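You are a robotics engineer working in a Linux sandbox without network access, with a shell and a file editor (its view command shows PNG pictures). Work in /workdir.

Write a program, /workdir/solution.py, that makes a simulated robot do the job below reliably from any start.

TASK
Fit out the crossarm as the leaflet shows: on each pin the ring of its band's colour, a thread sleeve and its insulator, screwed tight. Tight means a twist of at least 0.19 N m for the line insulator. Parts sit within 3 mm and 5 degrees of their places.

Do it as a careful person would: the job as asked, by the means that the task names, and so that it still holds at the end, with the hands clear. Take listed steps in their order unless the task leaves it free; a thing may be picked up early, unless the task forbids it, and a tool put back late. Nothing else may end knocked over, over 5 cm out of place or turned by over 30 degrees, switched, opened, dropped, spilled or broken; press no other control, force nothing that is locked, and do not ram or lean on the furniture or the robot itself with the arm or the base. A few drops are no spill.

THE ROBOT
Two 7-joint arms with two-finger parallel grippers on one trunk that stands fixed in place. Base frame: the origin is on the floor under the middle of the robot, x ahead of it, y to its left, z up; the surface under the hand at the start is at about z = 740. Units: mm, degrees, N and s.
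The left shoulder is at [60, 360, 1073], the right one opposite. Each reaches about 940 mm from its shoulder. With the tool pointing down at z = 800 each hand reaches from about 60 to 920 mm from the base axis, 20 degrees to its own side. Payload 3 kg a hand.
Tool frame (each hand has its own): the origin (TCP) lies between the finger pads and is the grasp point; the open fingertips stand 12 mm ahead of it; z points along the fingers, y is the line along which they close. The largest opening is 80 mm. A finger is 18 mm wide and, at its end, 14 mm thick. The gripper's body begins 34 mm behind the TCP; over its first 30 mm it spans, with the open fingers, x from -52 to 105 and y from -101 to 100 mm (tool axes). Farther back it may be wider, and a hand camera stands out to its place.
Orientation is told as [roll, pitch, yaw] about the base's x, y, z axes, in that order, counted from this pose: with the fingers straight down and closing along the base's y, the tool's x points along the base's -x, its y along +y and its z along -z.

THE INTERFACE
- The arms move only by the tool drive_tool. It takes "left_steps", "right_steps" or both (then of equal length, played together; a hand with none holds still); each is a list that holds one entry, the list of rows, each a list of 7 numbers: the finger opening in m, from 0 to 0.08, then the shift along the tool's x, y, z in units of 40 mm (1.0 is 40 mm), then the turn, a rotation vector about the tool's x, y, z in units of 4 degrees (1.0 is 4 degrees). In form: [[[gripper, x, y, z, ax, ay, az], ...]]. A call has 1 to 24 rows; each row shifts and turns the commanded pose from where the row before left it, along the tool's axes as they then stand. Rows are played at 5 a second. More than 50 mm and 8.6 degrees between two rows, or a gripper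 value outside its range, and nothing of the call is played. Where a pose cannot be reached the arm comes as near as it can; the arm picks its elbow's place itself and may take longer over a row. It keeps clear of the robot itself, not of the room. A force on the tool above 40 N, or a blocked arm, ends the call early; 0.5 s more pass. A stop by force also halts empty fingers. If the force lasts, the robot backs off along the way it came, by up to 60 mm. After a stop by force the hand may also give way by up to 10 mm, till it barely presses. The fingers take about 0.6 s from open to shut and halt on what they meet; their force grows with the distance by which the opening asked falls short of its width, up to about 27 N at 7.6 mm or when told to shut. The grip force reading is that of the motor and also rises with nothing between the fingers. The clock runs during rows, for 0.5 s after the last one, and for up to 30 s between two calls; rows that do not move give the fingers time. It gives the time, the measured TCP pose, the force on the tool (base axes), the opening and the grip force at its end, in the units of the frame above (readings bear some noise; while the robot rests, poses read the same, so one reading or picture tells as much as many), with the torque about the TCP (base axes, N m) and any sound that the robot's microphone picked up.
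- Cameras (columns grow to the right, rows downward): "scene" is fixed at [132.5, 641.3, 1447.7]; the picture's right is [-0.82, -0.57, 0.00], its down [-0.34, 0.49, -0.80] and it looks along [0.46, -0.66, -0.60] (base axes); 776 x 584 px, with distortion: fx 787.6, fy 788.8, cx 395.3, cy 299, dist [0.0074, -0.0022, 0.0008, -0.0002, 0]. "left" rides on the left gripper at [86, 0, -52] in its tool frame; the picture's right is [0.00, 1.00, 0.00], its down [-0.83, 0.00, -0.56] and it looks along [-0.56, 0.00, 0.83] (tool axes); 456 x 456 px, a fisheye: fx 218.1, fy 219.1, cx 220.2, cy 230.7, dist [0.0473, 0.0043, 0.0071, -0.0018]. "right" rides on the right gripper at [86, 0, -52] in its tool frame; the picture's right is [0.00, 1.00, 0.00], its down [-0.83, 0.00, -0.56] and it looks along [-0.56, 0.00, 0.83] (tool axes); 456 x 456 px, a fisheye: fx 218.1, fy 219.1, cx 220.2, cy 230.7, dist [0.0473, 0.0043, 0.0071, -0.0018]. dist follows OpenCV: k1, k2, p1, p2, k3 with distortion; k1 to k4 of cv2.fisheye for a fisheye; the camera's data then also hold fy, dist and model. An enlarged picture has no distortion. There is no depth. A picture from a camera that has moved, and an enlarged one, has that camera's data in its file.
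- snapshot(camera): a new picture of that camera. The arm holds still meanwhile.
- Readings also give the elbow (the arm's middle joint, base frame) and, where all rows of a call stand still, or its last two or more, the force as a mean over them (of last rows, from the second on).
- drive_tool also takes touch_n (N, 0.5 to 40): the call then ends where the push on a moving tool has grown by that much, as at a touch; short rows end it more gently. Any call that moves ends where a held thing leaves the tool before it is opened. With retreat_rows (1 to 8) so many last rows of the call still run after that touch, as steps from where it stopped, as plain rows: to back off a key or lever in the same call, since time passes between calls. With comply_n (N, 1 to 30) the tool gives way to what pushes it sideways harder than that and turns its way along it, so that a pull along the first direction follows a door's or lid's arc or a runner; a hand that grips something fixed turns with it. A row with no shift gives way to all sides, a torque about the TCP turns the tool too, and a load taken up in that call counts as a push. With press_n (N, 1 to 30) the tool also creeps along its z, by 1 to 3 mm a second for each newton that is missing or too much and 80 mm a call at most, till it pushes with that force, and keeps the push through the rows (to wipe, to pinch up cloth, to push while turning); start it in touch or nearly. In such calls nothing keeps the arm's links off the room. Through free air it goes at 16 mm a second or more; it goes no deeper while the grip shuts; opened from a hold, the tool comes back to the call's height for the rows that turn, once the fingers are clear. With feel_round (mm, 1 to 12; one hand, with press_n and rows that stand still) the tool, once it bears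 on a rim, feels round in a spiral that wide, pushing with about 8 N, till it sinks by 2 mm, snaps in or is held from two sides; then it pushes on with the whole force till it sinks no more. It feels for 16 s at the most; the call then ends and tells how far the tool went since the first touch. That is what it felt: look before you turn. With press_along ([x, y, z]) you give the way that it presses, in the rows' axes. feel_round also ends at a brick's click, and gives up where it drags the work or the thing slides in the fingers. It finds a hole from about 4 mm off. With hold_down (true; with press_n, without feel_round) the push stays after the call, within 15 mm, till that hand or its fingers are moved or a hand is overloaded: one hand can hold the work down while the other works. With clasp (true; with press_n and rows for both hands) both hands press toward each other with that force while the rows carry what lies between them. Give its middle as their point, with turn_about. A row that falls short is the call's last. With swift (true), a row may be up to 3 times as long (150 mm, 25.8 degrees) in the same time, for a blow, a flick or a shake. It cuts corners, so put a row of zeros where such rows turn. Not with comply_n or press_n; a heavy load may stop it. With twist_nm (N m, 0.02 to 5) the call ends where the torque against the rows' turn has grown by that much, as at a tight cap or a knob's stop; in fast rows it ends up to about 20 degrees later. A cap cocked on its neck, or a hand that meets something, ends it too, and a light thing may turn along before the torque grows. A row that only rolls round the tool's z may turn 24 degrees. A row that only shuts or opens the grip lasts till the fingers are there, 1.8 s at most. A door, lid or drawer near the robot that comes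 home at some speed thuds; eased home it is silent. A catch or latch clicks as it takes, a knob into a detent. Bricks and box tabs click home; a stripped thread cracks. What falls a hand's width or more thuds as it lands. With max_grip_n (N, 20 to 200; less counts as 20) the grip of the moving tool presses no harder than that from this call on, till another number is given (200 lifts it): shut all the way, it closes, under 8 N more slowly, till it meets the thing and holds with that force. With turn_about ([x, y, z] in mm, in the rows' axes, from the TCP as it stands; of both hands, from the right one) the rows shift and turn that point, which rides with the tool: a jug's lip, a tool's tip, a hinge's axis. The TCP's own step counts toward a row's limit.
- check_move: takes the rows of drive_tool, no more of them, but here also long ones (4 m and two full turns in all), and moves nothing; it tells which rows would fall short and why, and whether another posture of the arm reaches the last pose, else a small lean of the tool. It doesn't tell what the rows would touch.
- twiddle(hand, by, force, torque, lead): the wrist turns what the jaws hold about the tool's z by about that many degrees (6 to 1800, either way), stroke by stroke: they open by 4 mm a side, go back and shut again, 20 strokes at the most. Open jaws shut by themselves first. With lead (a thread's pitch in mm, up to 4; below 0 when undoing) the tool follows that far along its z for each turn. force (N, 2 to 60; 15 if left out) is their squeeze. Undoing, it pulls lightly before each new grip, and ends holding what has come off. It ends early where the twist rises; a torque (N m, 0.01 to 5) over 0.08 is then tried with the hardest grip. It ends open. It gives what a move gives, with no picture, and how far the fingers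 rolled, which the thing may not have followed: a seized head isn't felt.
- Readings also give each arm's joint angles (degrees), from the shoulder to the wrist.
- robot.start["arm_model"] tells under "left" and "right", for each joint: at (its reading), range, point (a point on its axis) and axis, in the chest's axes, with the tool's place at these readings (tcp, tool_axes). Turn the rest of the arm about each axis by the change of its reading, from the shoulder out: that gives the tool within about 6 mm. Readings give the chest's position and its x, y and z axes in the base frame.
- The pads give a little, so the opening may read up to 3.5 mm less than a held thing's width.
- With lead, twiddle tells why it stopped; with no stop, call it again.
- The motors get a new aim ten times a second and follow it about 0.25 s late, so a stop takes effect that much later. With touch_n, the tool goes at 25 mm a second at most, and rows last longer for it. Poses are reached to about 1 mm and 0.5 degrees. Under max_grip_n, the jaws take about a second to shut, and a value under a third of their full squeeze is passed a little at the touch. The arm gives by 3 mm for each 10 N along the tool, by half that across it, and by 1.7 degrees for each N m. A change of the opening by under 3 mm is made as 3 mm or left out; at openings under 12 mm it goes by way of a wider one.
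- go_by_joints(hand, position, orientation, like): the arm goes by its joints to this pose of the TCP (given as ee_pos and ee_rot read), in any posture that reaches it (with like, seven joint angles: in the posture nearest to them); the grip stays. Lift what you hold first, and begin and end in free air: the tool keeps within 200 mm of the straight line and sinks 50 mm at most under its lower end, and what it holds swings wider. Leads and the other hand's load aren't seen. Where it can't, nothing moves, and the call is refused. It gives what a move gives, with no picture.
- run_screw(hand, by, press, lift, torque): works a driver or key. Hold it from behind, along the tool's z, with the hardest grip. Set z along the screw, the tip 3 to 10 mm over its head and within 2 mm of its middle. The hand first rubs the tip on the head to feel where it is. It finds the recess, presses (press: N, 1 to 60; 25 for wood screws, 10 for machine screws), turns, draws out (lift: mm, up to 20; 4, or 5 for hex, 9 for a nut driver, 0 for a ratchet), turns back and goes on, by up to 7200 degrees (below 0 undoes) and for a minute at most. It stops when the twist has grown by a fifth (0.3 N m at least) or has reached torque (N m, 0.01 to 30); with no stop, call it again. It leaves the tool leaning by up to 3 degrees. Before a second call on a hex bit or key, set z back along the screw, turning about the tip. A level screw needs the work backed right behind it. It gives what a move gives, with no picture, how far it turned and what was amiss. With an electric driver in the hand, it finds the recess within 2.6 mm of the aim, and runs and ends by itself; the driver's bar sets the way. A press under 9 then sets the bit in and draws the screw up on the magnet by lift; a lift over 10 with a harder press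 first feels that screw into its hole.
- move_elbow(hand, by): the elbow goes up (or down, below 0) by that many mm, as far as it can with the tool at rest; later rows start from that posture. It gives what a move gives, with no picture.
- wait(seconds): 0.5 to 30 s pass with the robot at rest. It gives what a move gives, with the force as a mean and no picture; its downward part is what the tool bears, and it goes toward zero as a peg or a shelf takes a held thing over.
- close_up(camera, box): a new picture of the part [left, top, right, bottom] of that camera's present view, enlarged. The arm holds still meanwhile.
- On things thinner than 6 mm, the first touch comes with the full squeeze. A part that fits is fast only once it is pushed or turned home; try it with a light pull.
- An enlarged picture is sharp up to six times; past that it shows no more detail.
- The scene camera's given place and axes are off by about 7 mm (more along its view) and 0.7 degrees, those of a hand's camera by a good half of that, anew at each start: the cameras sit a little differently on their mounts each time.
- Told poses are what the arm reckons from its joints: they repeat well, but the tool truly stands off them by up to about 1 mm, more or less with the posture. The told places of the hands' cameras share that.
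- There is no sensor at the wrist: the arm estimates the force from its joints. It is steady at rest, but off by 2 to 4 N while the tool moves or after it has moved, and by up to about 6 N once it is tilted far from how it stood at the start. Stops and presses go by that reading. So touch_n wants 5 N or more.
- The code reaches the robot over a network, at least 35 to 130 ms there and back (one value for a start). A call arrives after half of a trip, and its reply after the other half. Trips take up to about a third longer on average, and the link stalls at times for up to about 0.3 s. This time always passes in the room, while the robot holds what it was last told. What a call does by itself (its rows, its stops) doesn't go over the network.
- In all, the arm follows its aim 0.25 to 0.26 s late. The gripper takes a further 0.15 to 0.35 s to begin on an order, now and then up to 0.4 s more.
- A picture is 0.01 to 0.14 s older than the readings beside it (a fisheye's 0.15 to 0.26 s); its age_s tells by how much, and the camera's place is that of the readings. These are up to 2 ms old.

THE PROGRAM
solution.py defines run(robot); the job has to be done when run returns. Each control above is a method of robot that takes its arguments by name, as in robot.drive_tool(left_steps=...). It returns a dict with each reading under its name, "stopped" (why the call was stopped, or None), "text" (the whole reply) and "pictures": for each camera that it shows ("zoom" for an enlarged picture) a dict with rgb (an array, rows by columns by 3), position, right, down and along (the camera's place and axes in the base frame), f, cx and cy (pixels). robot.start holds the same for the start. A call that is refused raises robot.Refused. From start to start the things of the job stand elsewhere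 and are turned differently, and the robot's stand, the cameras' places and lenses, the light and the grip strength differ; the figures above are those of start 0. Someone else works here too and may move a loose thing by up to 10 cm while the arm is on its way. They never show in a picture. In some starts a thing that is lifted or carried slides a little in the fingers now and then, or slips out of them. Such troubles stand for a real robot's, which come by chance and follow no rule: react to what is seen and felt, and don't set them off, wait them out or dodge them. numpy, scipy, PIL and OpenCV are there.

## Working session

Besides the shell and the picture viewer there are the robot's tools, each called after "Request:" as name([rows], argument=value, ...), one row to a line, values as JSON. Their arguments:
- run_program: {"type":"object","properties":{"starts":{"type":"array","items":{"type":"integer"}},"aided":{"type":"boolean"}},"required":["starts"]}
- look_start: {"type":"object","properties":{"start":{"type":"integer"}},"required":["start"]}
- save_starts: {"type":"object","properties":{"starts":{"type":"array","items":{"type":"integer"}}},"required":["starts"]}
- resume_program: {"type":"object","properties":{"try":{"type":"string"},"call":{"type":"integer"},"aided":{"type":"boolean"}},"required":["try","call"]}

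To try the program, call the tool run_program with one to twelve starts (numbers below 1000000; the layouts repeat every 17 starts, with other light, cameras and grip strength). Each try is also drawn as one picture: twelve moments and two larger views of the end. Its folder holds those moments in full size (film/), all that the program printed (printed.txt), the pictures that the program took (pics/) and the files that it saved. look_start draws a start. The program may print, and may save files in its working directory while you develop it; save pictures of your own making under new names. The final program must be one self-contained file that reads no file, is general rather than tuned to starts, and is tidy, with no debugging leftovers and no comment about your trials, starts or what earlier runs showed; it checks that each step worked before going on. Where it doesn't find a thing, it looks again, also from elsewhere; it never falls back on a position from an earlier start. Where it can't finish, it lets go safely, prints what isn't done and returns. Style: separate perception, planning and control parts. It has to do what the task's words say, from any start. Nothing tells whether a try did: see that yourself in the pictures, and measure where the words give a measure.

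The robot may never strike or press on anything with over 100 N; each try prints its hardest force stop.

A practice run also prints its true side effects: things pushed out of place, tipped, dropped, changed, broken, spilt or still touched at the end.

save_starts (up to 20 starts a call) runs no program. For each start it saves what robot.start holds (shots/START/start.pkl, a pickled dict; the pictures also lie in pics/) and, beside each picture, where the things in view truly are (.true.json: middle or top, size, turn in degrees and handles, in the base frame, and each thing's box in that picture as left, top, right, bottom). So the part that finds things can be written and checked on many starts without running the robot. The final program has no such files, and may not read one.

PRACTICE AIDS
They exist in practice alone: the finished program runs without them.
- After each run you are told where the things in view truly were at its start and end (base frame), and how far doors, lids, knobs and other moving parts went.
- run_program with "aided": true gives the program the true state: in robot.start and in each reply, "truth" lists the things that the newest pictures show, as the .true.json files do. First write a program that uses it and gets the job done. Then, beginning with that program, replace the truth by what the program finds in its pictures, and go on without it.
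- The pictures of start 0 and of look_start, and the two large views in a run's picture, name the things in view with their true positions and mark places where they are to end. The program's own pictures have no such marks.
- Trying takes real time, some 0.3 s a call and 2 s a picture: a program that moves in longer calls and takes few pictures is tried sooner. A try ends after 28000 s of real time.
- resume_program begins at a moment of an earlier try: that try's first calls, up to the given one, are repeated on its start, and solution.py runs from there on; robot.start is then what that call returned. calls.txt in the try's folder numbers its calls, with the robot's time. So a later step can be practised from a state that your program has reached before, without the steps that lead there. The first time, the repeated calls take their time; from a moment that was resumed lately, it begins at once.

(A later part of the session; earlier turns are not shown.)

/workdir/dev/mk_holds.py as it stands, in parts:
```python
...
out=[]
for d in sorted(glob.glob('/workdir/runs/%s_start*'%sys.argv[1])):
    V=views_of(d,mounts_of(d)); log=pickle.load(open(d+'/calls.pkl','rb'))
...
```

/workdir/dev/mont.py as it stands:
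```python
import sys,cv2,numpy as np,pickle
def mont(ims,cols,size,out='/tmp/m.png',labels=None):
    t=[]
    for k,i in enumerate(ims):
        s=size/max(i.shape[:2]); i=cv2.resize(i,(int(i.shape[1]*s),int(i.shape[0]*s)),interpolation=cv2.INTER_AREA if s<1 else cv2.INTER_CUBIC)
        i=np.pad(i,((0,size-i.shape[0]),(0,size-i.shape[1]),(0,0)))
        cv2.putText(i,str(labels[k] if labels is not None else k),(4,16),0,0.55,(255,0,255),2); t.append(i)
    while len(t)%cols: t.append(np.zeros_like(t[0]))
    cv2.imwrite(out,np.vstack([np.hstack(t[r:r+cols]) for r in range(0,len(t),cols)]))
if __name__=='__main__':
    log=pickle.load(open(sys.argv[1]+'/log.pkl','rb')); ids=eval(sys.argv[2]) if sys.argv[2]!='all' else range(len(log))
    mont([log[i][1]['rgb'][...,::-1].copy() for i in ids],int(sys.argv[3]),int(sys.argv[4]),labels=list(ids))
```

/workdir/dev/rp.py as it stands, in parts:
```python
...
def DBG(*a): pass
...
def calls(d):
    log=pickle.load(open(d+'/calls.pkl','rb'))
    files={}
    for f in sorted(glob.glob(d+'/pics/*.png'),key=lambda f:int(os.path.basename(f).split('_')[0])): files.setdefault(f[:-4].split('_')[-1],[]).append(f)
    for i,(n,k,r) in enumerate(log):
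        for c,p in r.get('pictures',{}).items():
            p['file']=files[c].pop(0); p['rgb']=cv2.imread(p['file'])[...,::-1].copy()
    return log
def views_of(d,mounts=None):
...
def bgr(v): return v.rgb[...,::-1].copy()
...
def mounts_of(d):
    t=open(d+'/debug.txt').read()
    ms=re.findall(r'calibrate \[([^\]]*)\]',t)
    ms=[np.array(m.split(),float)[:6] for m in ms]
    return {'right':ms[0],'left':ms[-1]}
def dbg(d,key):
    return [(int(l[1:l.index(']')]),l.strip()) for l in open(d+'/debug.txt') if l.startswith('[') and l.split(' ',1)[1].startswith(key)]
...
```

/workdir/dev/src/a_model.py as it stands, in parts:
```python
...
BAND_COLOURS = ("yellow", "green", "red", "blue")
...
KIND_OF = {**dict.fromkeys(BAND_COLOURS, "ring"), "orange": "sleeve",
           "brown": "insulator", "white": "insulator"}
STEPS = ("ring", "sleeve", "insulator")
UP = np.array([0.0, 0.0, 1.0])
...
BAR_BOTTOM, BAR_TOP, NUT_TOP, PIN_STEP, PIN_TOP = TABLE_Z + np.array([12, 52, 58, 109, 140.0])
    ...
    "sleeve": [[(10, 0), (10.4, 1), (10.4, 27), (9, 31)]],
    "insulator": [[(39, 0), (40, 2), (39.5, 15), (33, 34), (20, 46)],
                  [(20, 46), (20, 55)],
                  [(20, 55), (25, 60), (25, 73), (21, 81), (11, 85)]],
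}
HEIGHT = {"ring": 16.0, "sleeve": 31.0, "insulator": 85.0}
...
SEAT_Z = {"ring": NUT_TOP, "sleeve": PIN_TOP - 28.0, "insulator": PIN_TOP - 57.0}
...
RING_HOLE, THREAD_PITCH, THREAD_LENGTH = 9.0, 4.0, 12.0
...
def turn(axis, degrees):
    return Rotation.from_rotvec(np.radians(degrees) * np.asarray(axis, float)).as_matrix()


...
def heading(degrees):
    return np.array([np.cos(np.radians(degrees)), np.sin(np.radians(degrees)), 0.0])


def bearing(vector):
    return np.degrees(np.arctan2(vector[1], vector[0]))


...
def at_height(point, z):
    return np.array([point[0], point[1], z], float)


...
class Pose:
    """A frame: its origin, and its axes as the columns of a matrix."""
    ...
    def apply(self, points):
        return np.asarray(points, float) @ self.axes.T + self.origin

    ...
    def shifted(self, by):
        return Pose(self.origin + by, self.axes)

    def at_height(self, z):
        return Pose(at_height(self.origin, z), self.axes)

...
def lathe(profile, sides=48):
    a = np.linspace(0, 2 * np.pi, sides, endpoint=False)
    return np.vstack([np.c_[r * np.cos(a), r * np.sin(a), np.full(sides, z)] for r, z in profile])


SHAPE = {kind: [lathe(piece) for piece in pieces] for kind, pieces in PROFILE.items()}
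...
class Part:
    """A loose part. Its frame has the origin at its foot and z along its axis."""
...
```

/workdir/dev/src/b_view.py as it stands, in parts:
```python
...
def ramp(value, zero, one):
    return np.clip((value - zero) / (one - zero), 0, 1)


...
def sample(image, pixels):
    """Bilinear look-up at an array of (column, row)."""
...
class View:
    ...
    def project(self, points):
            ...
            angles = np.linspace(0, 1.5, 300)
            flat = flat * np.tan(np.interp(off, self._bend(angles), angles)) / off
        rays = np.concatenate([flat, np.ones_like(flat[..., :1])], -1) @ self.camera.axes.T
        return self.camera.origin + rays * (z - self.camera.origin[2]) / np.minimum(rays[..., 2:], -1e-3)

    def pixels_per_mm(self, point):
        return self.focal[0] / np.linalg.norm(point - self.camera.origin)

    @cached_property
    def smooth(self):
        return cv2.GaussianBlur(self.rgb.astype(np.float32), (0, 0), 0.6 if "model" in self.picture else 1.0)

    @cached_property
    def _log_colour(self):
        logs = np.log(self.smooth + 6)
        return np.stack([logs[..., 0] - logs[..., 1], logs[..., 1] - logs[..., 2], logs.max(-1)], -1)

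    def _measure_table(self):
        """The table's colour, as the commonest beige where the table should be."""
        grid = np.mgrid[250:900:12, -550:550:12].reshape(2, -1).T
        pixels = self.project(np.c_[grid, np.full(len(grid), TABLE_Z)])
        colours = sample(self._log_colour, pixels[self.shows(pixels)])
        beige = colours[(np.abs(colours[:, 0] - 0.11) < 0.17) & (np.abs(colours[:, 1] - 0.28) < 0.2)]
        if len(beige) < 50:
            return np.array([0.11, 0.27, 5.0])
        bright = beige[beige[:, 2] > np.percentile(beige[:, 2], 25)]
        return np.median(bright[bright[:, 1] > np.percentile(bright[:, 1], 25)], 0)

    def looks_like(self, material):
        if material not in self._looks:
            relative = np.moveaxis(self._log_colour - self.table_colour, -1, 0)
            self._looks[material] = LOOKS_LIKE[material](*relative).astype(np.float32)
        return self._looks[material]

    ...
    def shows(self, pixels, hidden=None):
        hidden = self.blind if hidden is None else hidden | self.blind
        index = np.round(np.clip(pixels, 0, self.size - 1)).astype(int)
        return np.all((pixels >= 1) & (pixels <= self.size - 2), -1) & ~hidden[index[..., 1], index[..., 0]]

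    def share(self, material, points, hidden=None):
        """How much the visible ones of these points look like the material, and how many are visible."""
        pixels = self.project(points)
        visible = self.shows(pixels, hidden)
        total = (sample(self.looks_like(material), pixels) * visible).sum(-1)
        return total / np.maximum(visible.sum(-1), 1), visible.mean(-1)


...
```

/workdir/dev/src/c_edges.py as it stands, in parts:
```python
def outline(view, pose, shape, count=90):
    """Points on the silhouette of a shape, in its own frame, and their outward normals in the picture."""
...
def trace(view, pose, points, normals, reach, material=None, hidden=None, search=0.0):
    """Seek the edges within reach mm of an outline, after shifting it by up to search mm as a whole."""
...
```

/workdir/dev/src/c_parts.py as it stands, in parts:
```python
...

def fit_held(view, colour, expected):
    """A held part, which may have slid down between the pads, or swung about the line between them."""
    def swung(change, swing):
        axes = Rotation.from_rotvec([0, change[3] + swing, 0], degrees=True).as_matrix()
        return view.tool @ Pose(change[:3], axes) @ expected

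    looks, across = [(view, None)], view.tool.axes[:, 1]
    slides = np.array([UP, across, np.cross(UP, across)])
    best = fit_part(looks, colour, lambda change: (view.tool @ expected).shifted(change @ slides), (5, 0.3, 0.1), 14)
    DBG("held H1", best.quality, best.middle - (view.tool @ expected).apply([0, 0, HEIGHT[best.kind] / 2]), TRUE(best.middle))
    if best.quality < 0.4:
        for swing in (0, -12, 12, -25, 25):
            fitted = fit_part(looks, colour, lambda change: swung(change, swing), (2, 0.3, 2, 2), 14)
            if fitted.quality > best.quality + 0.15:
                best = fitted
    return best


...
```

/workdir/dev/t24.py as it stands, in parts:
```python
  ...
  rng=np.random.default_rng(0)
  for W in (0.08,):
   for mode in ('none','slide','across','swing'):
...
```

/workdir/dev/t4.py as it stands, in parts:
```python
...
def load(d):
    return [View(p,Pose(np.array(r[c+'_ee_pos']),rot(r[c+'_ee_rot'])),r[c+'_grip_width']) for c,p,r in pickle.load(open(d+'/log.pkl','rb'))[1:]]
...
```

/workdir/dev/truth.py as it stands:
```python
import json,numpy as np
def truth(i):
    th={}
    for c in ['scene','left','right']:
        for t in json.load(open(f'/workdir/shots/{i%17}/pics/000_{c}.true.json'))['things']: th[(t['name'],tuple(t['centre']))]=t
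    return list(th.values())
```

View /tmp/m.png

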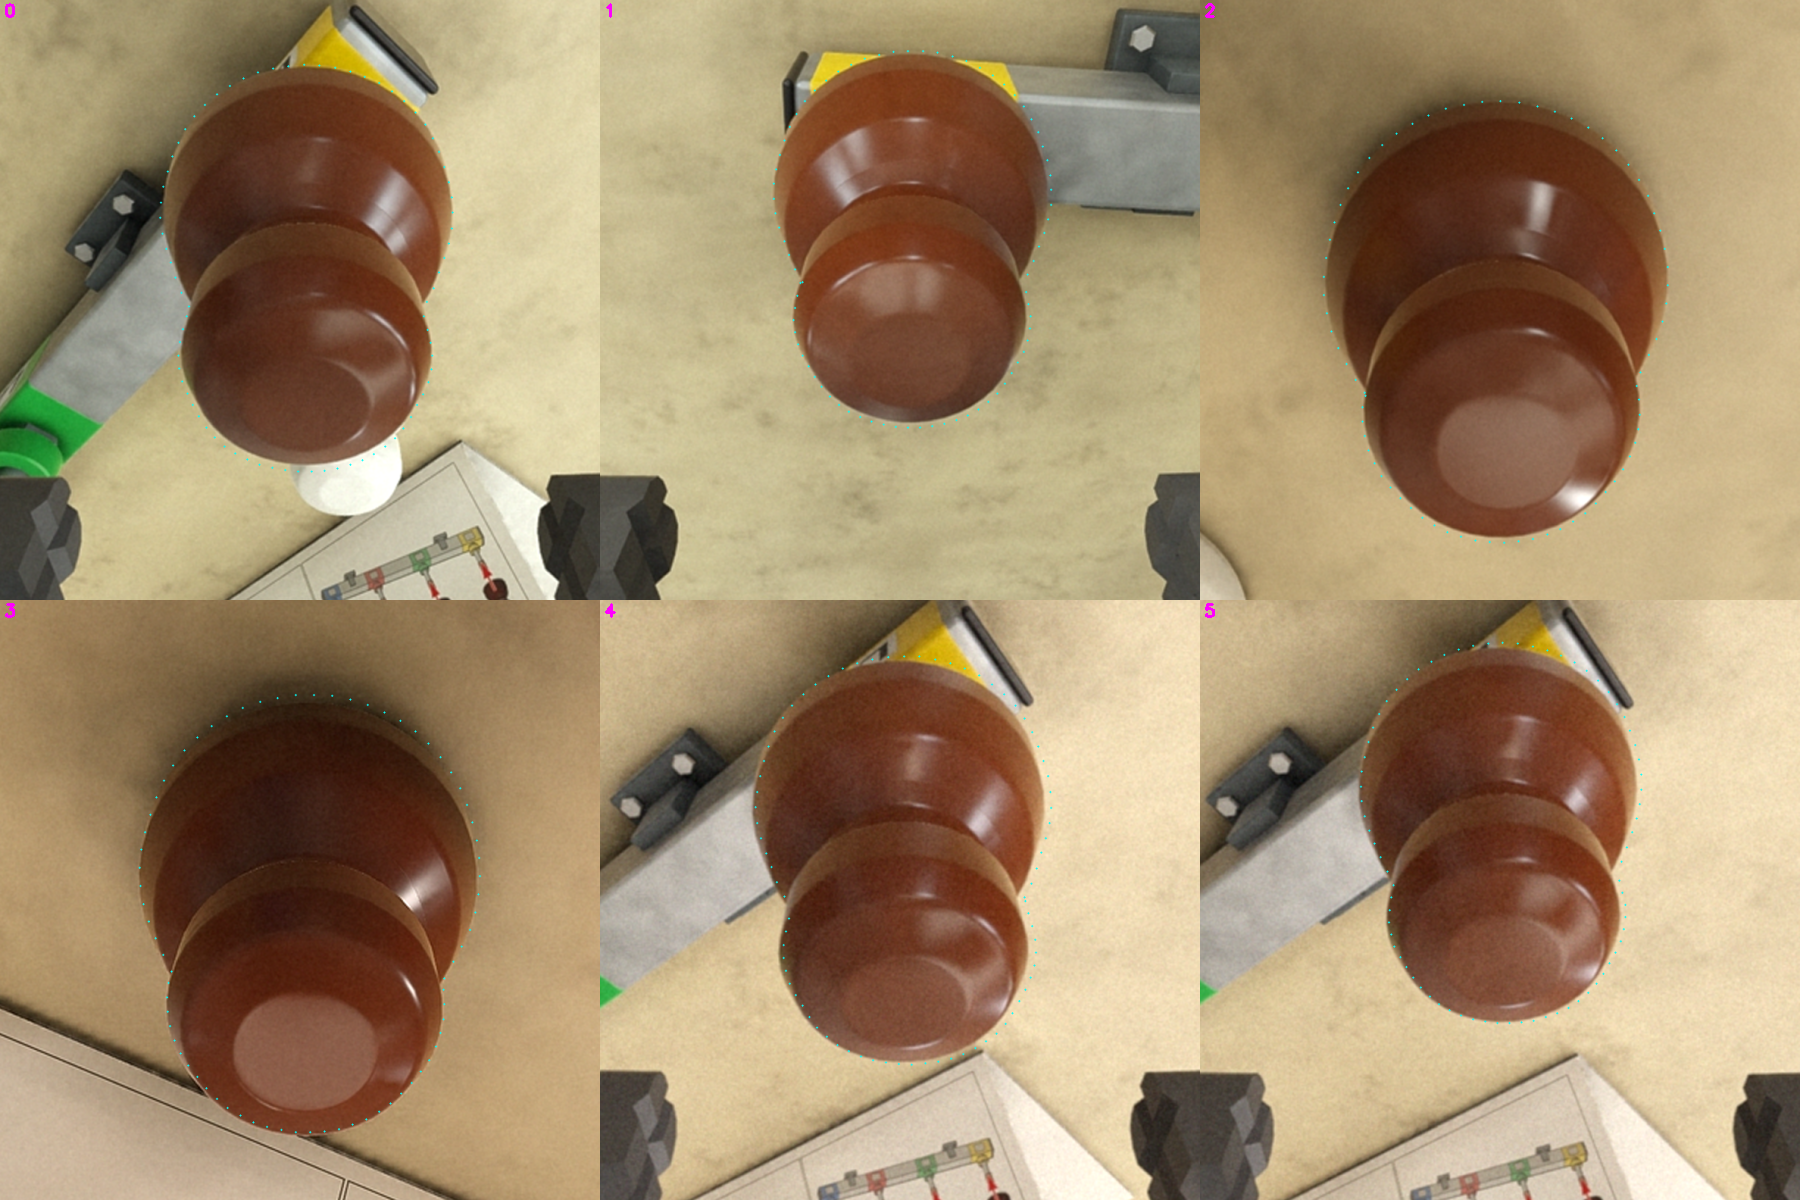

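```bash
cd /workdir/dev; cat > t26.py <<'E'
from rp import *
data=[]
for d in sorted(glob.glob('/workdir/runs/017_start*')):
    V=views_of(d,mounts_of(d)); log=pickle.load(open(d+'/calls.pkl','rb'))
    for i,l in dbg(d,'on pin insulator')+dbg(d,'examine brown')+dbg(d,'examine white')+dbg(d,'hold brown')+dbg(d,'hold white'):
        v=V[i]; t=min([x for x in log[i][2]['truth'] if 'insul' in x['name']],key=lambda x:np.linalg.norm((x['centre']-v.tool.origin)[:2]))
        if t['tilt']>1: continue
        z=(t['centre'][2]-42.5+t['foot_top_z'][0])/2
        data.append((v,Pose(at_height(t['centre'],z)),l.split()[1]))
def shape(p,sides=96):
    return [lathe(x,sides) for x in ([(p[0],0),(p[1],p[2]),(p[3],p[4]),(p[5],p[6]),(20,p[7])],[(20,p[8]),(25,p[9]),(25,p[10]),(p[11],p[12]),(11,85)])]
p=np.array([39,40,2,39.5,15,33,34,46,55,60,73,21,81.])
p0=p.copy()
off=np.zeros((len(data),3))
for it in range(3):
    S=shape(p); E=[]
    for (v,pose,_),o in zip(data,off):
        pose=pose.shifted(o); pts,n=outline(v,pose,S,70); e=trace(v,pose,pts,n,2.0 if it<2 else 1.2)
        E.append((e,(e.points[:,2]>52).astype(int)))
    def res_view(k,S,o):
        v,pose,_=data[k]; e,which=E[k]
        P=[v.project(pose.shifted(o).apply(s)) for s in S]
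        sup=np.where(which==0,(e.normals@P[0].T).max(1),(e.normals@P[1].T).max(1))
        r=(sup-(e.found*e.normals).sum(1))/e.scale
        return r/np.sqrt(0.16+np.abs(r)*0.4+0.25*r*r)
    for rep in range(2):
        p=least_squares(lambda q:(lambda S:np.r_[np.concatenate([res_view(k,S,off[k]) for k in range(len(data))]),(q-p0)/1.0])(shape(q)),p,diff_step=1e-3,max_nfev=8).x
        S=shape(p)
        for k in range(len(data)): off[k]=least_squares(lambda o:np.r_[res_view(k,S,o)/3,o/[0.7,0.7,0.4]],off[k],max_nfev=8).x
    print(p,[ (m,off[[d[2]==m for d in data]].mean(0).round(2).tolist()) for m in ('on','examine','hold')],off.std(0))
E
timeout 570 python3 t26.py
```

```text
[37.23 39.46  4.24 38.89 15.74 32.85 33.6  45.64 55.41 61.15 72.02 20.9  80.75] [('on', [0.01, -0.15, -0.03]), ('examine', [-0.01, -0.04, 0.06]), ('hold', [-0.01, -0.12, -0.01])] [0.4  0.39 0.15]
[37.09 39.45  4.33 38.86 15.83 32.9  33.48 45.81 55.76 61.01 72.13 20.87 80.77] [('on', [0.01, -0.17, -0.03]), ('examine', [-0.02, -0.06, 0.06]), ('hold', [-0.01, -0.17, -0.01])] [0.43 0.44 0.16]
[37.11 39.5   4.53 38.89 15.78 32.88 33.52 46.16 55.72 61.03 71.94 21.02 80.61] [('on', [0.01, -0.17, -0.03]), ('examine', [-0.03, -0.05, 0.06]), ('hold', [-0.01, -0.18, -0.01])] [0.44 0.44 0.16]
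```

```bash
cd /workdir/dev; python3 - <<'E'
s=open('src/a_model.py').read()
s=s.replace('''[[(39, 0), (40, 2), (39.5, 15), (33, 34), (20, 46)],
                  [(20, 46), (20, 55)],
                  [(20, 55), (25, 60), (25, 73), (21, 81), (11, 85)]]''','''[[(37, 0), (39.5, 4.5), (39, 16), (33, 33.5), (20, 46)],
                  [(20, 46), (20, 56)],
                  [(20, 56), (25, 61), (25, 72), (21, 80.5), (11, 85)]]''')
open('src/a_model.py','w').write(s)
E
sed -i 's/for W in (0.08,)/for W in (0.1,)/' t24.py; timeout 570 python3 t24.py | grep insul
```

```text
0.1 none insulator 30 med [0.8  0.   0.   0.66] p90 [1. 1. 0.] max [1.28 1.01 0.  ] minq 0.36 0.2
0.1 slide insulator 30 med [0.9  0.61 0.   0.68] p90 [2.15 2.99 3.  ] max [3.37 5.07 3.  ] minq 0.35 0.2
0.1 across insulator 30 med [0.94 1.13 3.   0.67] p90 [3.03 4.57 6.  ] max [4.15 6.51 6.  ] minq 0.34 0.2
0.1 swing insulator 30 med [1.   1.   3.   0.68] p90 [3.09 4.93 6.  ] max [3.94 5.64 6.  ] minq 0.35 0.2
```

```bash
cd /workdir/dev; cat > t27.py <<'E'
from rp import *
ims=[];lab=[]
for d in ['/workdir/runs/017_start2','/workdir/runs/017_start4','/workdir/runs/017_start0']:
    V=views_of(d,mounts_of(d)); log=pickle.load(open(d+'/calls.pkl','rb'))
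    for i,l in dbg(d,'on pin ring')[:4]:
        v=V[i]; im=np.clip(bgr(v)*1.3,0,255).astype(np.uint8); ims.append(im); lab.append(l.split()[4])
mont(ims,6,300,labels=lab)
E
python3 t27.py
```

```text
(no output)
```

View /tmp/m.png

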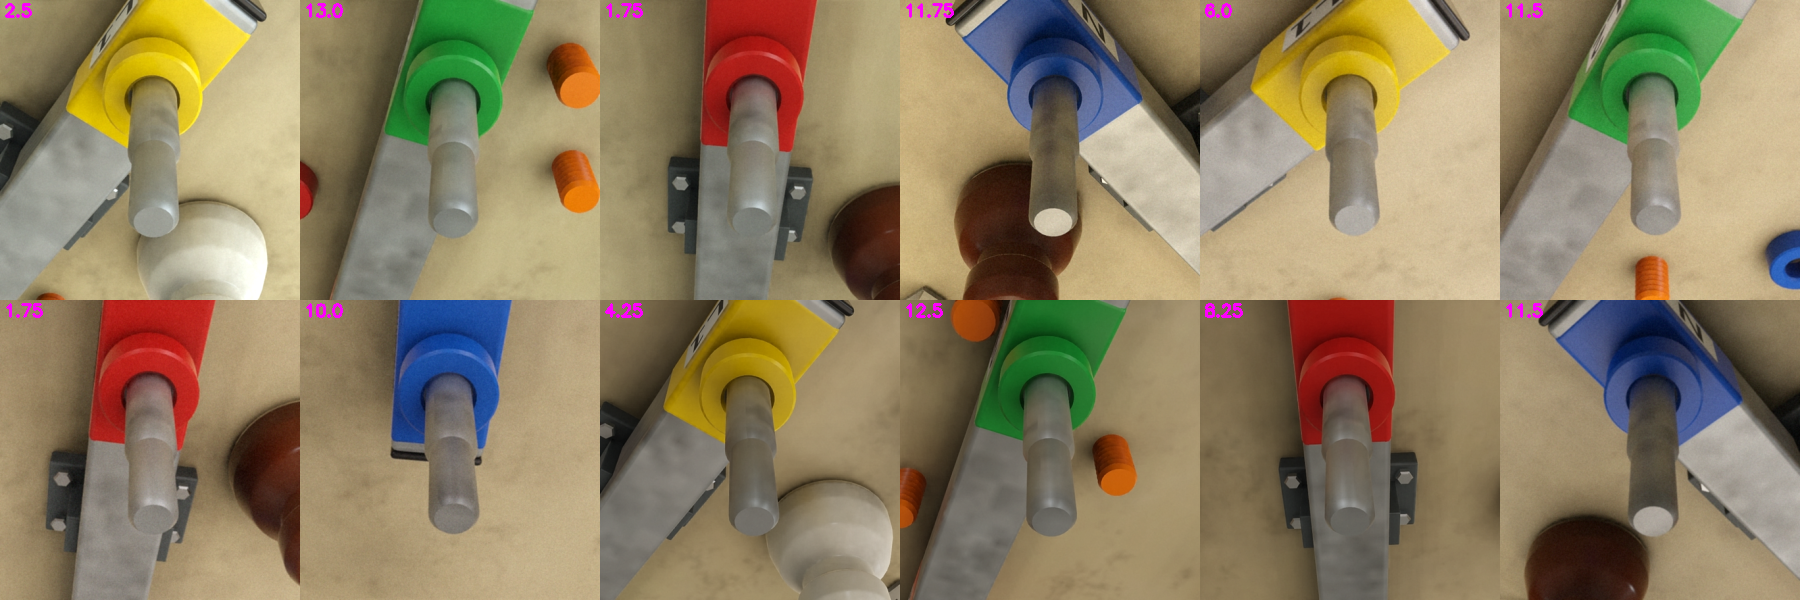

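```bash
cd /workdir/dev; python3 - <<'E'
s=open('src/c_parts.py').read()
i=s.index('def fit_held')
s=s[:i]+'''def support(view, colour, points, normals):
    """How clearly a part of this colour ends at an outline, for each of an array of outlines."""
    pixels, scale = view.project(points), view.pixels_per_mm(points.reshape(-1, 3).mean(0))
    gap = max(0.6 * scale, 1.5) * normals
    inner, outer = sample(view.smooth, pixels - gap), sample(view.smooth, pixels + gap)
    step = np.linalg.norm(inner - outer, axis=-1) / (np.linalg.norm(inner + outer, axis=-1) / 2 + 25)
    within, beyond = (sample(view.looks_like(colour), pixels + way * gap) for way in (-5, 2.5))
    visible = view.shows(pixels - 2 * gap) & view.shows(pixels + 2 * gap)
    clear = ramp(step, 0.03, 0.15) * (1 - 0.8 * beyond) * (0.5 + 0.5 * within)
    return (clear * visible).sum(-1) / (visible.sum(-1) + 8)


def best_match(view, colour, pose, shifts, doubt=0.0):
    """The part in this pose, moved by the shift that the view supports most once its doubt is taken off."""
    points, normals = outline(view, pose, SHAPE[KIND_OF[colour]], 50)
    score = support(view, colour, pose.apply(points) + shifts[:, None], normals) - doubt
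    return Part(colour, pose.shifted(shifts[score.argmax()]), score.max())


def fit_held(view, colour, expected):
    """A held part, which may have slid between the pads or swung about the line between them."""
    closing = view.tool.axes[:, 1]
    slides = np.array(list(itertools.product(np.arange(-3, 16.0), np.arange(-12, 13.0), (-0.7, 0, 0.7))))
    shifts = slides @ [-UP, np.cross(UP, closing), closing]
    matches = []
    for swing in range(-30, 31, 3):
        change = np.sqrt((slides[:, 0] / 6) ** 2 + (slides[:, 1] / 3) ** 2 + (swing / 8) ** 2)
        pose = view.tool @ Pose(np.zeros(3), turn([0, 1, 0], swing)) @ expected
        matches.append(best_match(view, colour, pose, shifts, doubt=0.3 * change / (change + 2)))
    return max(matches, key=lambda match: match.quality)


def ring_height(view, colour, place):
    """How high the foot of a ring on a pin is, from the near rim of its hole; or None."""
    toward = bearing(view.camera.origin - place)
    rim = np.array([heading(toward + angle) for angle in np.linspace(-45, 45, 15)]) * RING_HOLE + 15 * UP
    heights = np.arange(BAR_TOP - 30, PIN_TOP - 16, 0.5)
    points = rim + np.array([at_height(place, z) for z in heights])[:, None]
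    steel, ring = (sample(view.smooth, view.project(points + dz * UP)) for dz in (2, -2))
    step = np.linalg.norm(np.log(ring + 6) - np.log(steel + 6), axis=-1).mean(1)
    step *= view.share(colour, points - 5 * UP)[0]
    height = heights[step > 0.85 * step.max()].mean() if step.max() > 0.2 else None
    DBG("ring step", step.max(), height)
    return height if height and height > BAR_TOP - 4 else None


def height_on_pin(view, colour, place):
    """How high the foot of a part on a pin is; None if the view shows no such part there."""
    kind, play = KIND_OF[colour], (-1.2, -0.6, 0, 0.6, 1.2)
    if kind == "ring":
        return ring_height(view, colour, place)
    matches = []
    for z in np.arange(SEAT_Z[kind] - 4, PIN_TOP + 4, 8):
        shifts = np.array(list(itertools.product(play, play, np.arange(-4, 4, 0.5))))
        matches.append(best_match(view, colour, Pose(at_height(place, z)), shifts,
                                  doubt=0.03 * np.linalg.norm(shifts[:, :2], axis=1)))
    best = max(matches, key=lambda match: match.quality)
    DBG("on pin q", best.quality)
    return best.pose.origin[2] if best.quality > 0.3 else None
'''
open('src/c_parts.py','w').write(s)
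E
cat > t28.py <<'E'
from rp import *
import rp
last=[None]
def D(*a): last[0]=a
rp.DBG=D
res={}
for d in sorted(glob.glob('/workdir/runs/%s_start*'%sys.argv[1])):
    V=views_of(d,mounts_of(d)); log=pickle.load(open(d+'/calls.pkl','rb'))
    for i,l in dbg(d,'on pin'):
        kind=l.split()[3]
        if kind=='q': continue
        v=V[i]; t=min([x for x in log[i][2]['truth'] if kind in x['name']],key=lambda x:np.linalg.norm((x['centre']-v.tool.origin)[:2]))
        place=at_height(v.tool.origin,740)
        cols={'ring':BAND_COLOURS,'sleeve':['orange'],'insulator':['brown','white']}[kind]
        pt=np.array(t['centre'])[None]+ (np.array([0,0,-15]) if kind=='ring' else 0)
        ring=np.array(t['centre'])+lathe([(14 if kind!='sleeve' else 3,8)],12)
        col=max(cols,key=lambda c:v.share(c,ring)[0])
        h=height_on_pin(v,col,place); q=last[0][1]
        res.setdefault(col if kind=='insulator' else kind,[]).append((None if h is None else round(float(h-(t['centre'][2]-HEIGHT[kind]/2)),1),round(float(q),2)))
        if kind!='insulator':
            k2=STEPS[STEPS.index(kind)+1]
            for c in (['orange'] if k2=='sleeve' else ['brown','white']):
                h=height_on_pin(v,c,place); res.setdefault('absent '+c,[]).append(round(float(last[0][1]),2))
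    for i,v in V.items():
        if i<57 and 'model' not in v.picture or (i<57 and not v.fisheye):
            pins=[np.array(x['centre']) for x in log[-1][2]['truth'] if 'ring' in x['name']]
            if not pins: continue
            p=min(pins,key=lambda p:np.linalg.norm((p-v.tool.origin)[:2]))
            if np.linalg.norm((p-v.tool.origin)[:2])>10: continue
            col=max(BAND_COLOURS,key=lambda c:v.share(c,at_height(p,792)+lathe([(18,0)],12))[0])
            h=height_on_pin(v,col,at_height(p,740)); res.setdefault('absent ring',[]).append((h,last[0][2] and round(last[0][2])))
for k,r in res.items(): print(k,r if not k.startswith('absent') or 'ring' in k else max(r))
E
timeout 570 python3 t28.py 017
```

```text
ring [(0.2, 1.2), (2.0, 0.99), (-5.7, 1.01), (-0.8, 0.95), (-1.8, 1.15), (0.0, 0.61), (1.8, 0.93), (2.4, 0.95), (-0.3, 0.86), (-2.2, 1.16), (3.2, 0.96), (2.5, 1.16), (-0.8, 0.87), (-0.2, 1.26), (1.2, 1.2), (2.2, 1.25), (-1.4, 0.88), (0.0, 1.15), (2.2, 1.11), (1.2, 1.18), (None, 0.73), (1.1, 1.21), (1.2, 1.53), (-9.4, 0.85), (1.8, 0.98), (-1.2, 0.74)]
absent orange 0.22
sleeve [(-1.0, 0.86), (-1.0, 0.86), (1.5, 0.86), (0.5, 0.86), (0.5, 0.85), (0.0, 0.86), (0.5, 0.86), (-0.5, 0.86), (0.0, 0.86), (0.5, 0.86), (1.0, 0.82), (0.5, 0.85), (0.0, 0.86), (1.5, 0.86), (0.0, 0.83), (1.0, 0.86), (0.0, 0.85), (-0.5, 0.85), (1.0, 0.84), (-1.5, 0.78), (0.0, 0.84), (-0.5, 0.81), (1.0, 0.86)]
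absent brown 0.31
absent white 0.29
brown [(-1.5, 0.82), (-0.5, 0.8), (-0.5, 0.81), (-0.5, 0.8), (-2.0, 0.86), (-0.5, 0.83), (-0.5, 0.82), (-0.5, 0.79), (0.0, 0.81), (-1.0, 0.83), (-2.0, 0.75), (0.0, 0.8), (-2.0, 0.81), (-1.5, 0.84), (1.0, 0.8), (-1.0, 0.78), (0.0, 0.81), (-1.0, 0.84), (-1.0, 0.8), (-1.0, 0.85), (0.0, 0.81), (-1.0, 0.82), (-1.5, 0.87), (0.0, 0.86), (1.5, 0.79), (1.0, 0.76), (-1.5, 0.8), (-0.5, 0.77), (-0.5, 0.82), (0.0, 0.81), (-0.5, 0.76), (-0.5, 0.78), (-0.5, 0.78), (0.0, 0.81), (0.5, 0.77), (-0.5, 0.76)]
white [(-0.5, 0.55), (0.5, 0.54), (1.0, 0.48), (0.5, 0.72), (0.0, 0.62), (0.0, 0.6), (-0.5, 0.73), (0.0, 0.72), (1.0, 0.64), (1.5, 0.71)]
absent ring [(None, 772), (None, 769), (None, 768), (None, 763), (None, 768), (None, 768), (None, 770), (None, 764), (None, 764), (None, 770), (None, 769), (None, 772), (None, 772), (None, 767), (None, 770), (None, 766), (None, 770), (None, 767), (None, 771), (None, 766), (None, 768), (None, 769), (None, 768), (None, 768), (None, 770), (None, 771), (None, 769), (None, 772), (None, 770), (None, 769), (None, 770), (None, 762), (None, 765), (None, 769), (None, 770), (None, 767), (None, 772), (None, 768), (None, 767), (None, 766), (None, 769), (None, 768), (None, 766), (None, 764), (None, 765), (None, 770), (None, 770), (None, 766), (None, 766), (None, 772), (None, 771), (None, 767), (None, 767), (None, 768), (None, 767), (None, 767), (None, 765), (None, 770), (None, 768), (None, 765), (None, 771), (None, 770), (None, 765), (None, 770), (None, 769), (None, 771), (None, 766), (None, 767), (None, 766), (None, 770)]/workdir/dev/src/c_parts.py:93: RuntimeWarning: Mean of empty slice.
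  pixels, scale = view.project(points), view.pixels_per_mm(points.reshape(-1, 3).mean(0))
numpy/_core/_methods.py:136: RuntimeWarning: invalid value encountered in divide
  ret = um.true_divide(
```

```bash
cd /workdir/dev; python3 - <<'E'
s=open('src/c_parts.py').read()
s=s.replace('''def support(view, colour, points, normals):
    """How clearly a part of this colour ends at an outline, for each of an array of outlines."""
    pixels, scale = view.project(points), view.pixels_per_mm(points.reshape(-1, 3).mean(0))
    gap''','''def support(view, colour, pixels, normals, scale):
    """How clearly a part of this colour ends at an outline, for each of an array of outlines."""
    gap''')
s=s.replace('''    score = support(view, colour, pose.apply(points) + shifts[:, None], normals) - doubt
''','''    pixels = view.project(pose.apply(points) + shifts[:, None])
    score = support(view, colour, pixels, normals, view.pixels_per_mm(Part(colour, pose).middle)) - doubt
''')
s=s.replace('''    steel, ring = (sample(view.smooth, view.project(points + dz * UP)) for dz in (2, -2))
    step = np.linalg.norm(np.log(ring + 6) - np.log(steel + 6), axis=-1).mean(1)
    step *= view.share(colour, points - 5 * UP)[0]
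    height = heights[step > 0.85 * step.max()].mean() if step.max() > 0.2 else None
    DBG("ring step", step.max(), height)
    return height if height and height > BAR_TOP - 4 else None
''','''    steel, ring = (sample(view.chroma, view.project(points + dz * UP)) for dz in (2, -2))
    step = (ring - steel).mean(1) * view.share(colour, points - 5 * UP)[0]
    height = heights[step > 0.9 * step.max()].mean() if step.max() > 0.15 else 0
    DBG("ring step", step.max(), height)
    return height if height > BAR_TOP - 4 else None
''')
s=s.replace("best.quality > 0.3 else","best.quality > 0.38 else")
open('src/c_parts.py','w').write(s)
s=open('src/b_view.py').read()
s=s.replace('''    def _measure_table(self):''','''    @cached_property
    def chroma(self):
        return np.ptp(np.log(self.smooth + 6), axis=-1)

    def _measure_table(self):''')
open('src/b_view.py','w').write(s)
E
timeout 570 python3 t28.py 017 | grep ring | cut -c1-700; grep -n "examine2" ../runs/01[4-7]*/debug.txt | cut -c1-200
cat > t29.py <<'E'
from rp import *
d='/workdir/runs/017_start1'
V=views_of(d,mounts_of(d))
i=dbg(d,'examine2')[-1][0]
ks=[k for k in V if i-8<=k<=i]
mont([bgr(V[k]) for k in ks],len(ks),450,labels=ks)
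E
python3 t29.py
```

```text
ring [(0.5, 1.33), (0.0, 0.57), (0.2, 0.82), (-1.0, 0.55), (-1.8, 1.15), (-2.2, 0.58), (-0.8, 0.79), (1.5, 1.05), (-1.8, 0.79), (-2.8, 1.12), (0.5, 0.63), (-1.5, 0.78), (-0.8, 0.62), (-1.0, 1.36), (-2.5, 0.5), (-0.5, 0.84), (-2.2, 0.74), (-0.2, 1.18), (-0.2, 0.39), (-1.8, 0.74), (-5.5, 0.72), (0.5, 1.06), (None, 0.63), (0.0, 0.46), (1.2, 0.51), (-0.5, 0.72)]
absent ring [(None, 766), (None, 766), (None, 766), (None, 763), (None, 765), (None, 765), (None, 767), (None, 764), (None, 763), (None, 766), (None, 766), (None, 768), (None, 771), (None, 763), (None, 767), (None, 763), (None, 767), (None, 765), (None, 770), (None, 766), (None, 766), (None, 766), (None, 763), (None, 768), (None, 766), (None, 765), (None, 763), (None, 770), (None, 767), (None, 766), (None, 770), (None, 762), (None, 764), (None, 766), (None, 764), (None, 766), (None, 766), (None, 762), (None, 766), (None, 766), (None, 768), (None, 765), (None, 765), (None, 764), (None, 764), (None, 767), (None, 766), (None, 766), (None, 765), (None, 767), (None, 768), (None, 764), (None, 766)
../runs/014_start3/debug.txt:99:[815] examine2 [652.61 -44.83 771.67] [ 0.94 -0.24 -0.24] 0.72
../runs/017_start1/debug.txt:65:[204] examine2 [743.83 150.83 750.4 ] [-0.39  0.92  0.  ] 0.67 T:[-0.8, 0.2, 0.6]/90
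```

View /tmp/m.png

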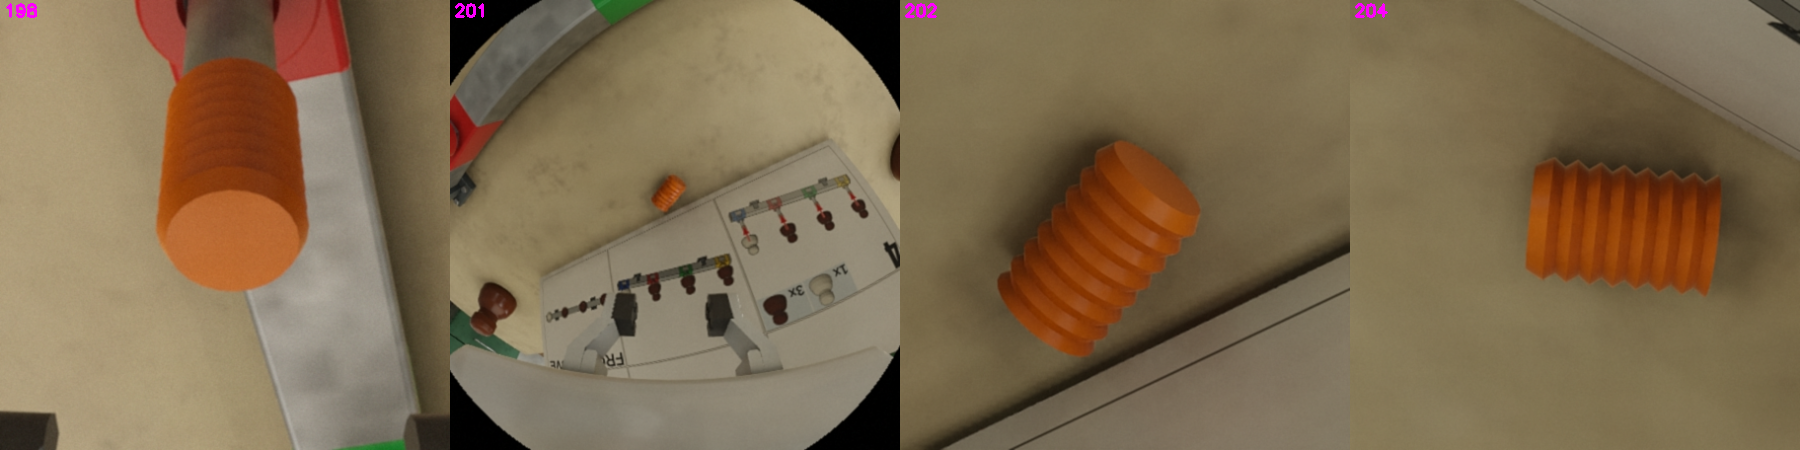

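```bash
cd /workdir/dev; cat > t27.py <<'E'
from rp import *
ims=[];lab=[]
for d in ['/workdir/runs/017_start5']:
    V=views_of(d,mounts_of(d)); log=pickle.load(open(d+'/calls.pkl','rb'))
    for i,l in dbg(d,'on pin ring'):
        v=V[i]; im=np.clip(bgr(v)*1.3,0,255).astype(np.uint8); 
        place=at_height(v.tool.origin,798+15)
        for q in v.project(place+lathe([(9,0)],24)): cv2.circle(im,tuple(np.round(q).astype(int).tolist()),1,(255,0,255),-1)
        ims.append(im); lab.append(l.split()[4]); ims.append(cv2.cvtColor(np.clip(v.chroma*150,0,255).astype(np.uint8),cv2.COLOR_GRAY2BGR)); lab.append('')
mont(ims,6,300,labels=lab)
E
python3 t27.py
```

```text
(no output)
```

View /tmp/m.png

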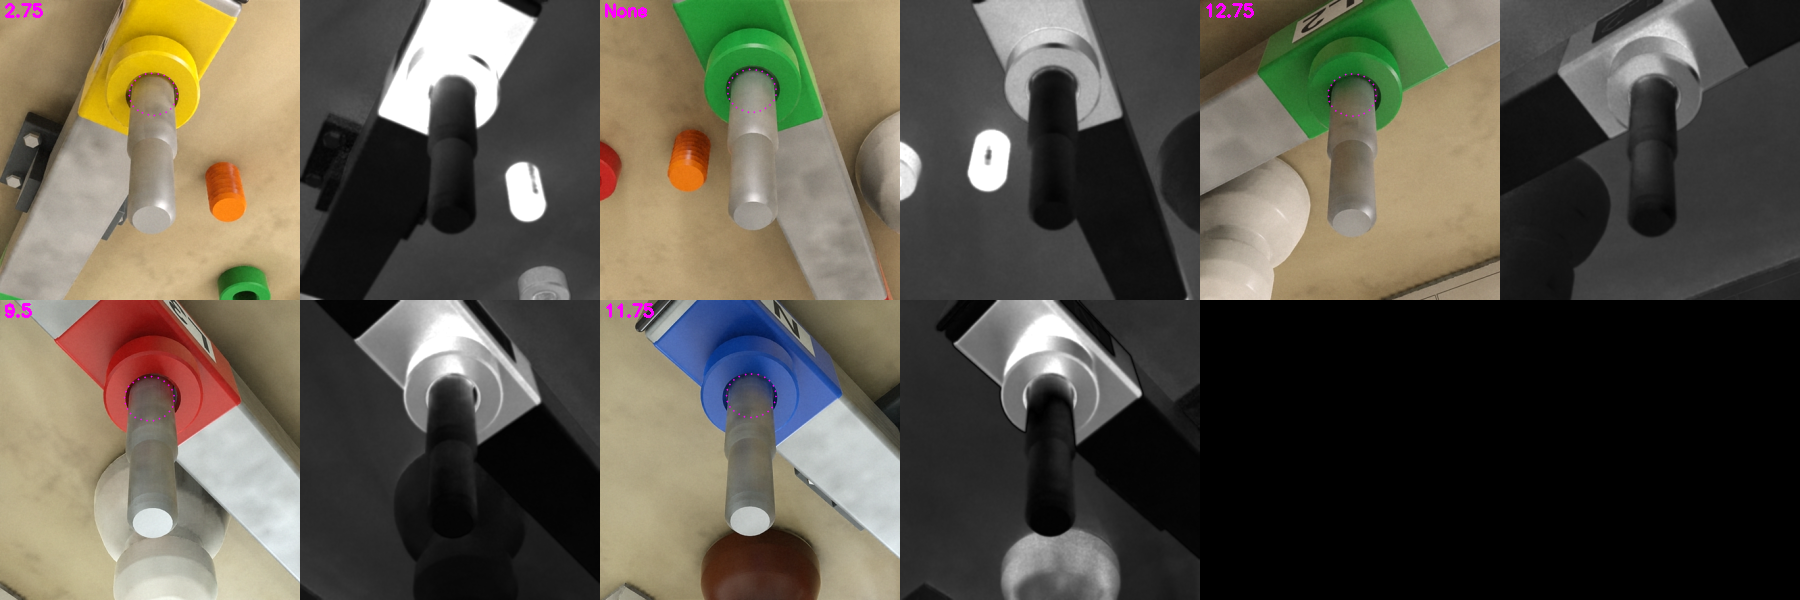

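```bash
cd /workdir/dev; python3 - <<'E'
s=open('src/c_parts.py').read()
s=s.replace('''    steel, ring = (sample(view.chroma, view.project(points + dz * UP)) for dz in (2, -2))
    step = (ring - steel).mean(1) * view.share(colour, points - 5 * UP)[0]
    height = heights[step > 0.9 * step.max()].mean() if step.max() > 0.15 else 0
''','''    steel, ring = ([sample(view.chroma, view.project(points + way * dz * UP)) for dz in (1.5, 4, 7, 10)]
                   for way in (1, -1))
    step = (np.mean(ring, 0) - np.max(steel, 0)).mean(1) * view.share(colour, points - 5 * UP)[0]
    height = heights[step.argmax()] if step.max() > 0.12 else 0
''')
open('src/c_parts.py','w').write(s)
E
timeout 570 python3 t28.py 017 | grep ring | cut -c1-500
```

```text
ring [(2.5, 1.38), (1.5, 0.68), (2.0, 0.95), (3.5, 0.61), (1.0, 1.38), (-1.5, 0.57), (1.5, 0.92), (2.5, 1.08), (1.5, 0.83), (0.5, 1.37), (2.0, 0.7), (1.5, 0.92), (3.0, 0.59), (0.5, 1.6), (1.0, 0.64), (1.5, 1.01), (0.5, 0.77), (2.0, 1.27), (1.5, 0.55), (0.5, 0.91), (-4.0, 0.78), (2.0, 1.55), (0.5, 0.66), (3.0, 0.56), (2.0, 0.74), (0.0, 0.67)]
absent ring [(None, 772), (None, 767), (None, 768), (None, 764), (None, 767), (None, 766), (None, 772), (None, 764), (None, 764), (None, 770), (None, 770), (None, 774), (None, 772), (None, 767), (None, 772), (None, 767), (None, 768), (None, 766), (None, 771), (None, 768), (None, 768), (None, 770), (None, 768), (None, 770), (None, 771), (None, 770), (None, 768), (None, 771), (None, 768), (None, 767), (None, 774), (None, 762), (None, 766), (None, 770), (None, 770), (None, 768), (None, 772), (None,
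```

```bash
cd /workdir/dev; python3 - <<'E'
import pickle,glob
s=pickle.load(open('/workdir/runs/017_start1/calls.pkl','rb'))[0][2]
m=s['arm_model']['left']
for k,v in m.items():
    if isinstance(v,list) and isinstance(v[0],dict):
        for j in v: print(j)
    else: print(k,v)
for f in sorted(glob.glob('/workdir/runs/*/calls.pkl')):
    c=[x for x in pickle.load(open(f,'rb')) if x[0]=='check_move']
    if c: print(f,len(c)); print({k:v for k,v in c[0][2].items()}); break
E
grep -l check_move /workdir/runs/*/calls.txt | head -3; grep -h -i "short\|posture" /workdir/runs/00*/printed.txt | cut -c1-400 | sort | uniq | head -6
```

```text
at [-0.4, -15.25, 3.54, 129.33, 1.1, 65.85, 2.59]
range [[-164.0, 164.0], [-99.0, 99.0], [-164.0, 164.0], [6.0, 174.0], [-164.0, 164.0], [-33.0, 179.0], [-209.0, 119.0]]
point [[60.0, 360.0, 0.0], [60.0, 360.0, 0.0], [-23.1, 359.4, 304.9], [56.3, 354.9, 326.5], [440.1, 335.9, 245.0], [440.1, 335.9, 245.0], [528.1, 331.8, 138.1]]
axis [[0.0, 0.0, -1.0], [-0.0069, 1.0, 0.0], [0.2631, 0.0018, -0.9648], [0.0528, 0.9985, 0.0163], [-0.9119, 0.0415, 0.4083], [0.0449, 0.999, -0.0013], [-0.0009, 0.0013, 1.0]]
slides [False, False, False, False, False, False, False]
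tcp [528.2, 331.7, 38.1]
tool_axes [[-1.0, -0.0003, -0.0009], [-0.0003, 1.0, -0.0013], [0.0009, -0.0013, -1.0]]
/workdir/runs/003_start2/calls.txt
turn t 87.8 [621.5, -278.4, 892.4] [-0.3, 0.3, -155.5] F [-3.7, 1.7, 19.5] M [0.05, -0.21, 0.19] w 49.7 29.8 ['right hand out of reach, approached as far as the arm can: row 1 (row 1: joint 7 at its end (1 is at the shoulder); short by 0.0 mm and 0.0 degrees)']
{'stopped': None, 'text': 'left hand would fall short: row 1 (row 1: the arm would meet the other arm; short by 308.0 mm and 1.0 degrees; no clear posture reaches the last pose from here)', 'left hand would fall short': 'row 1 (row 1: the arm would meet the other arm; short by 308.0 mm and 1.0 degrees; no clear posture reaches the last pose from here)', 'truth': [{'name': 'phase ring', 'centre': [
```

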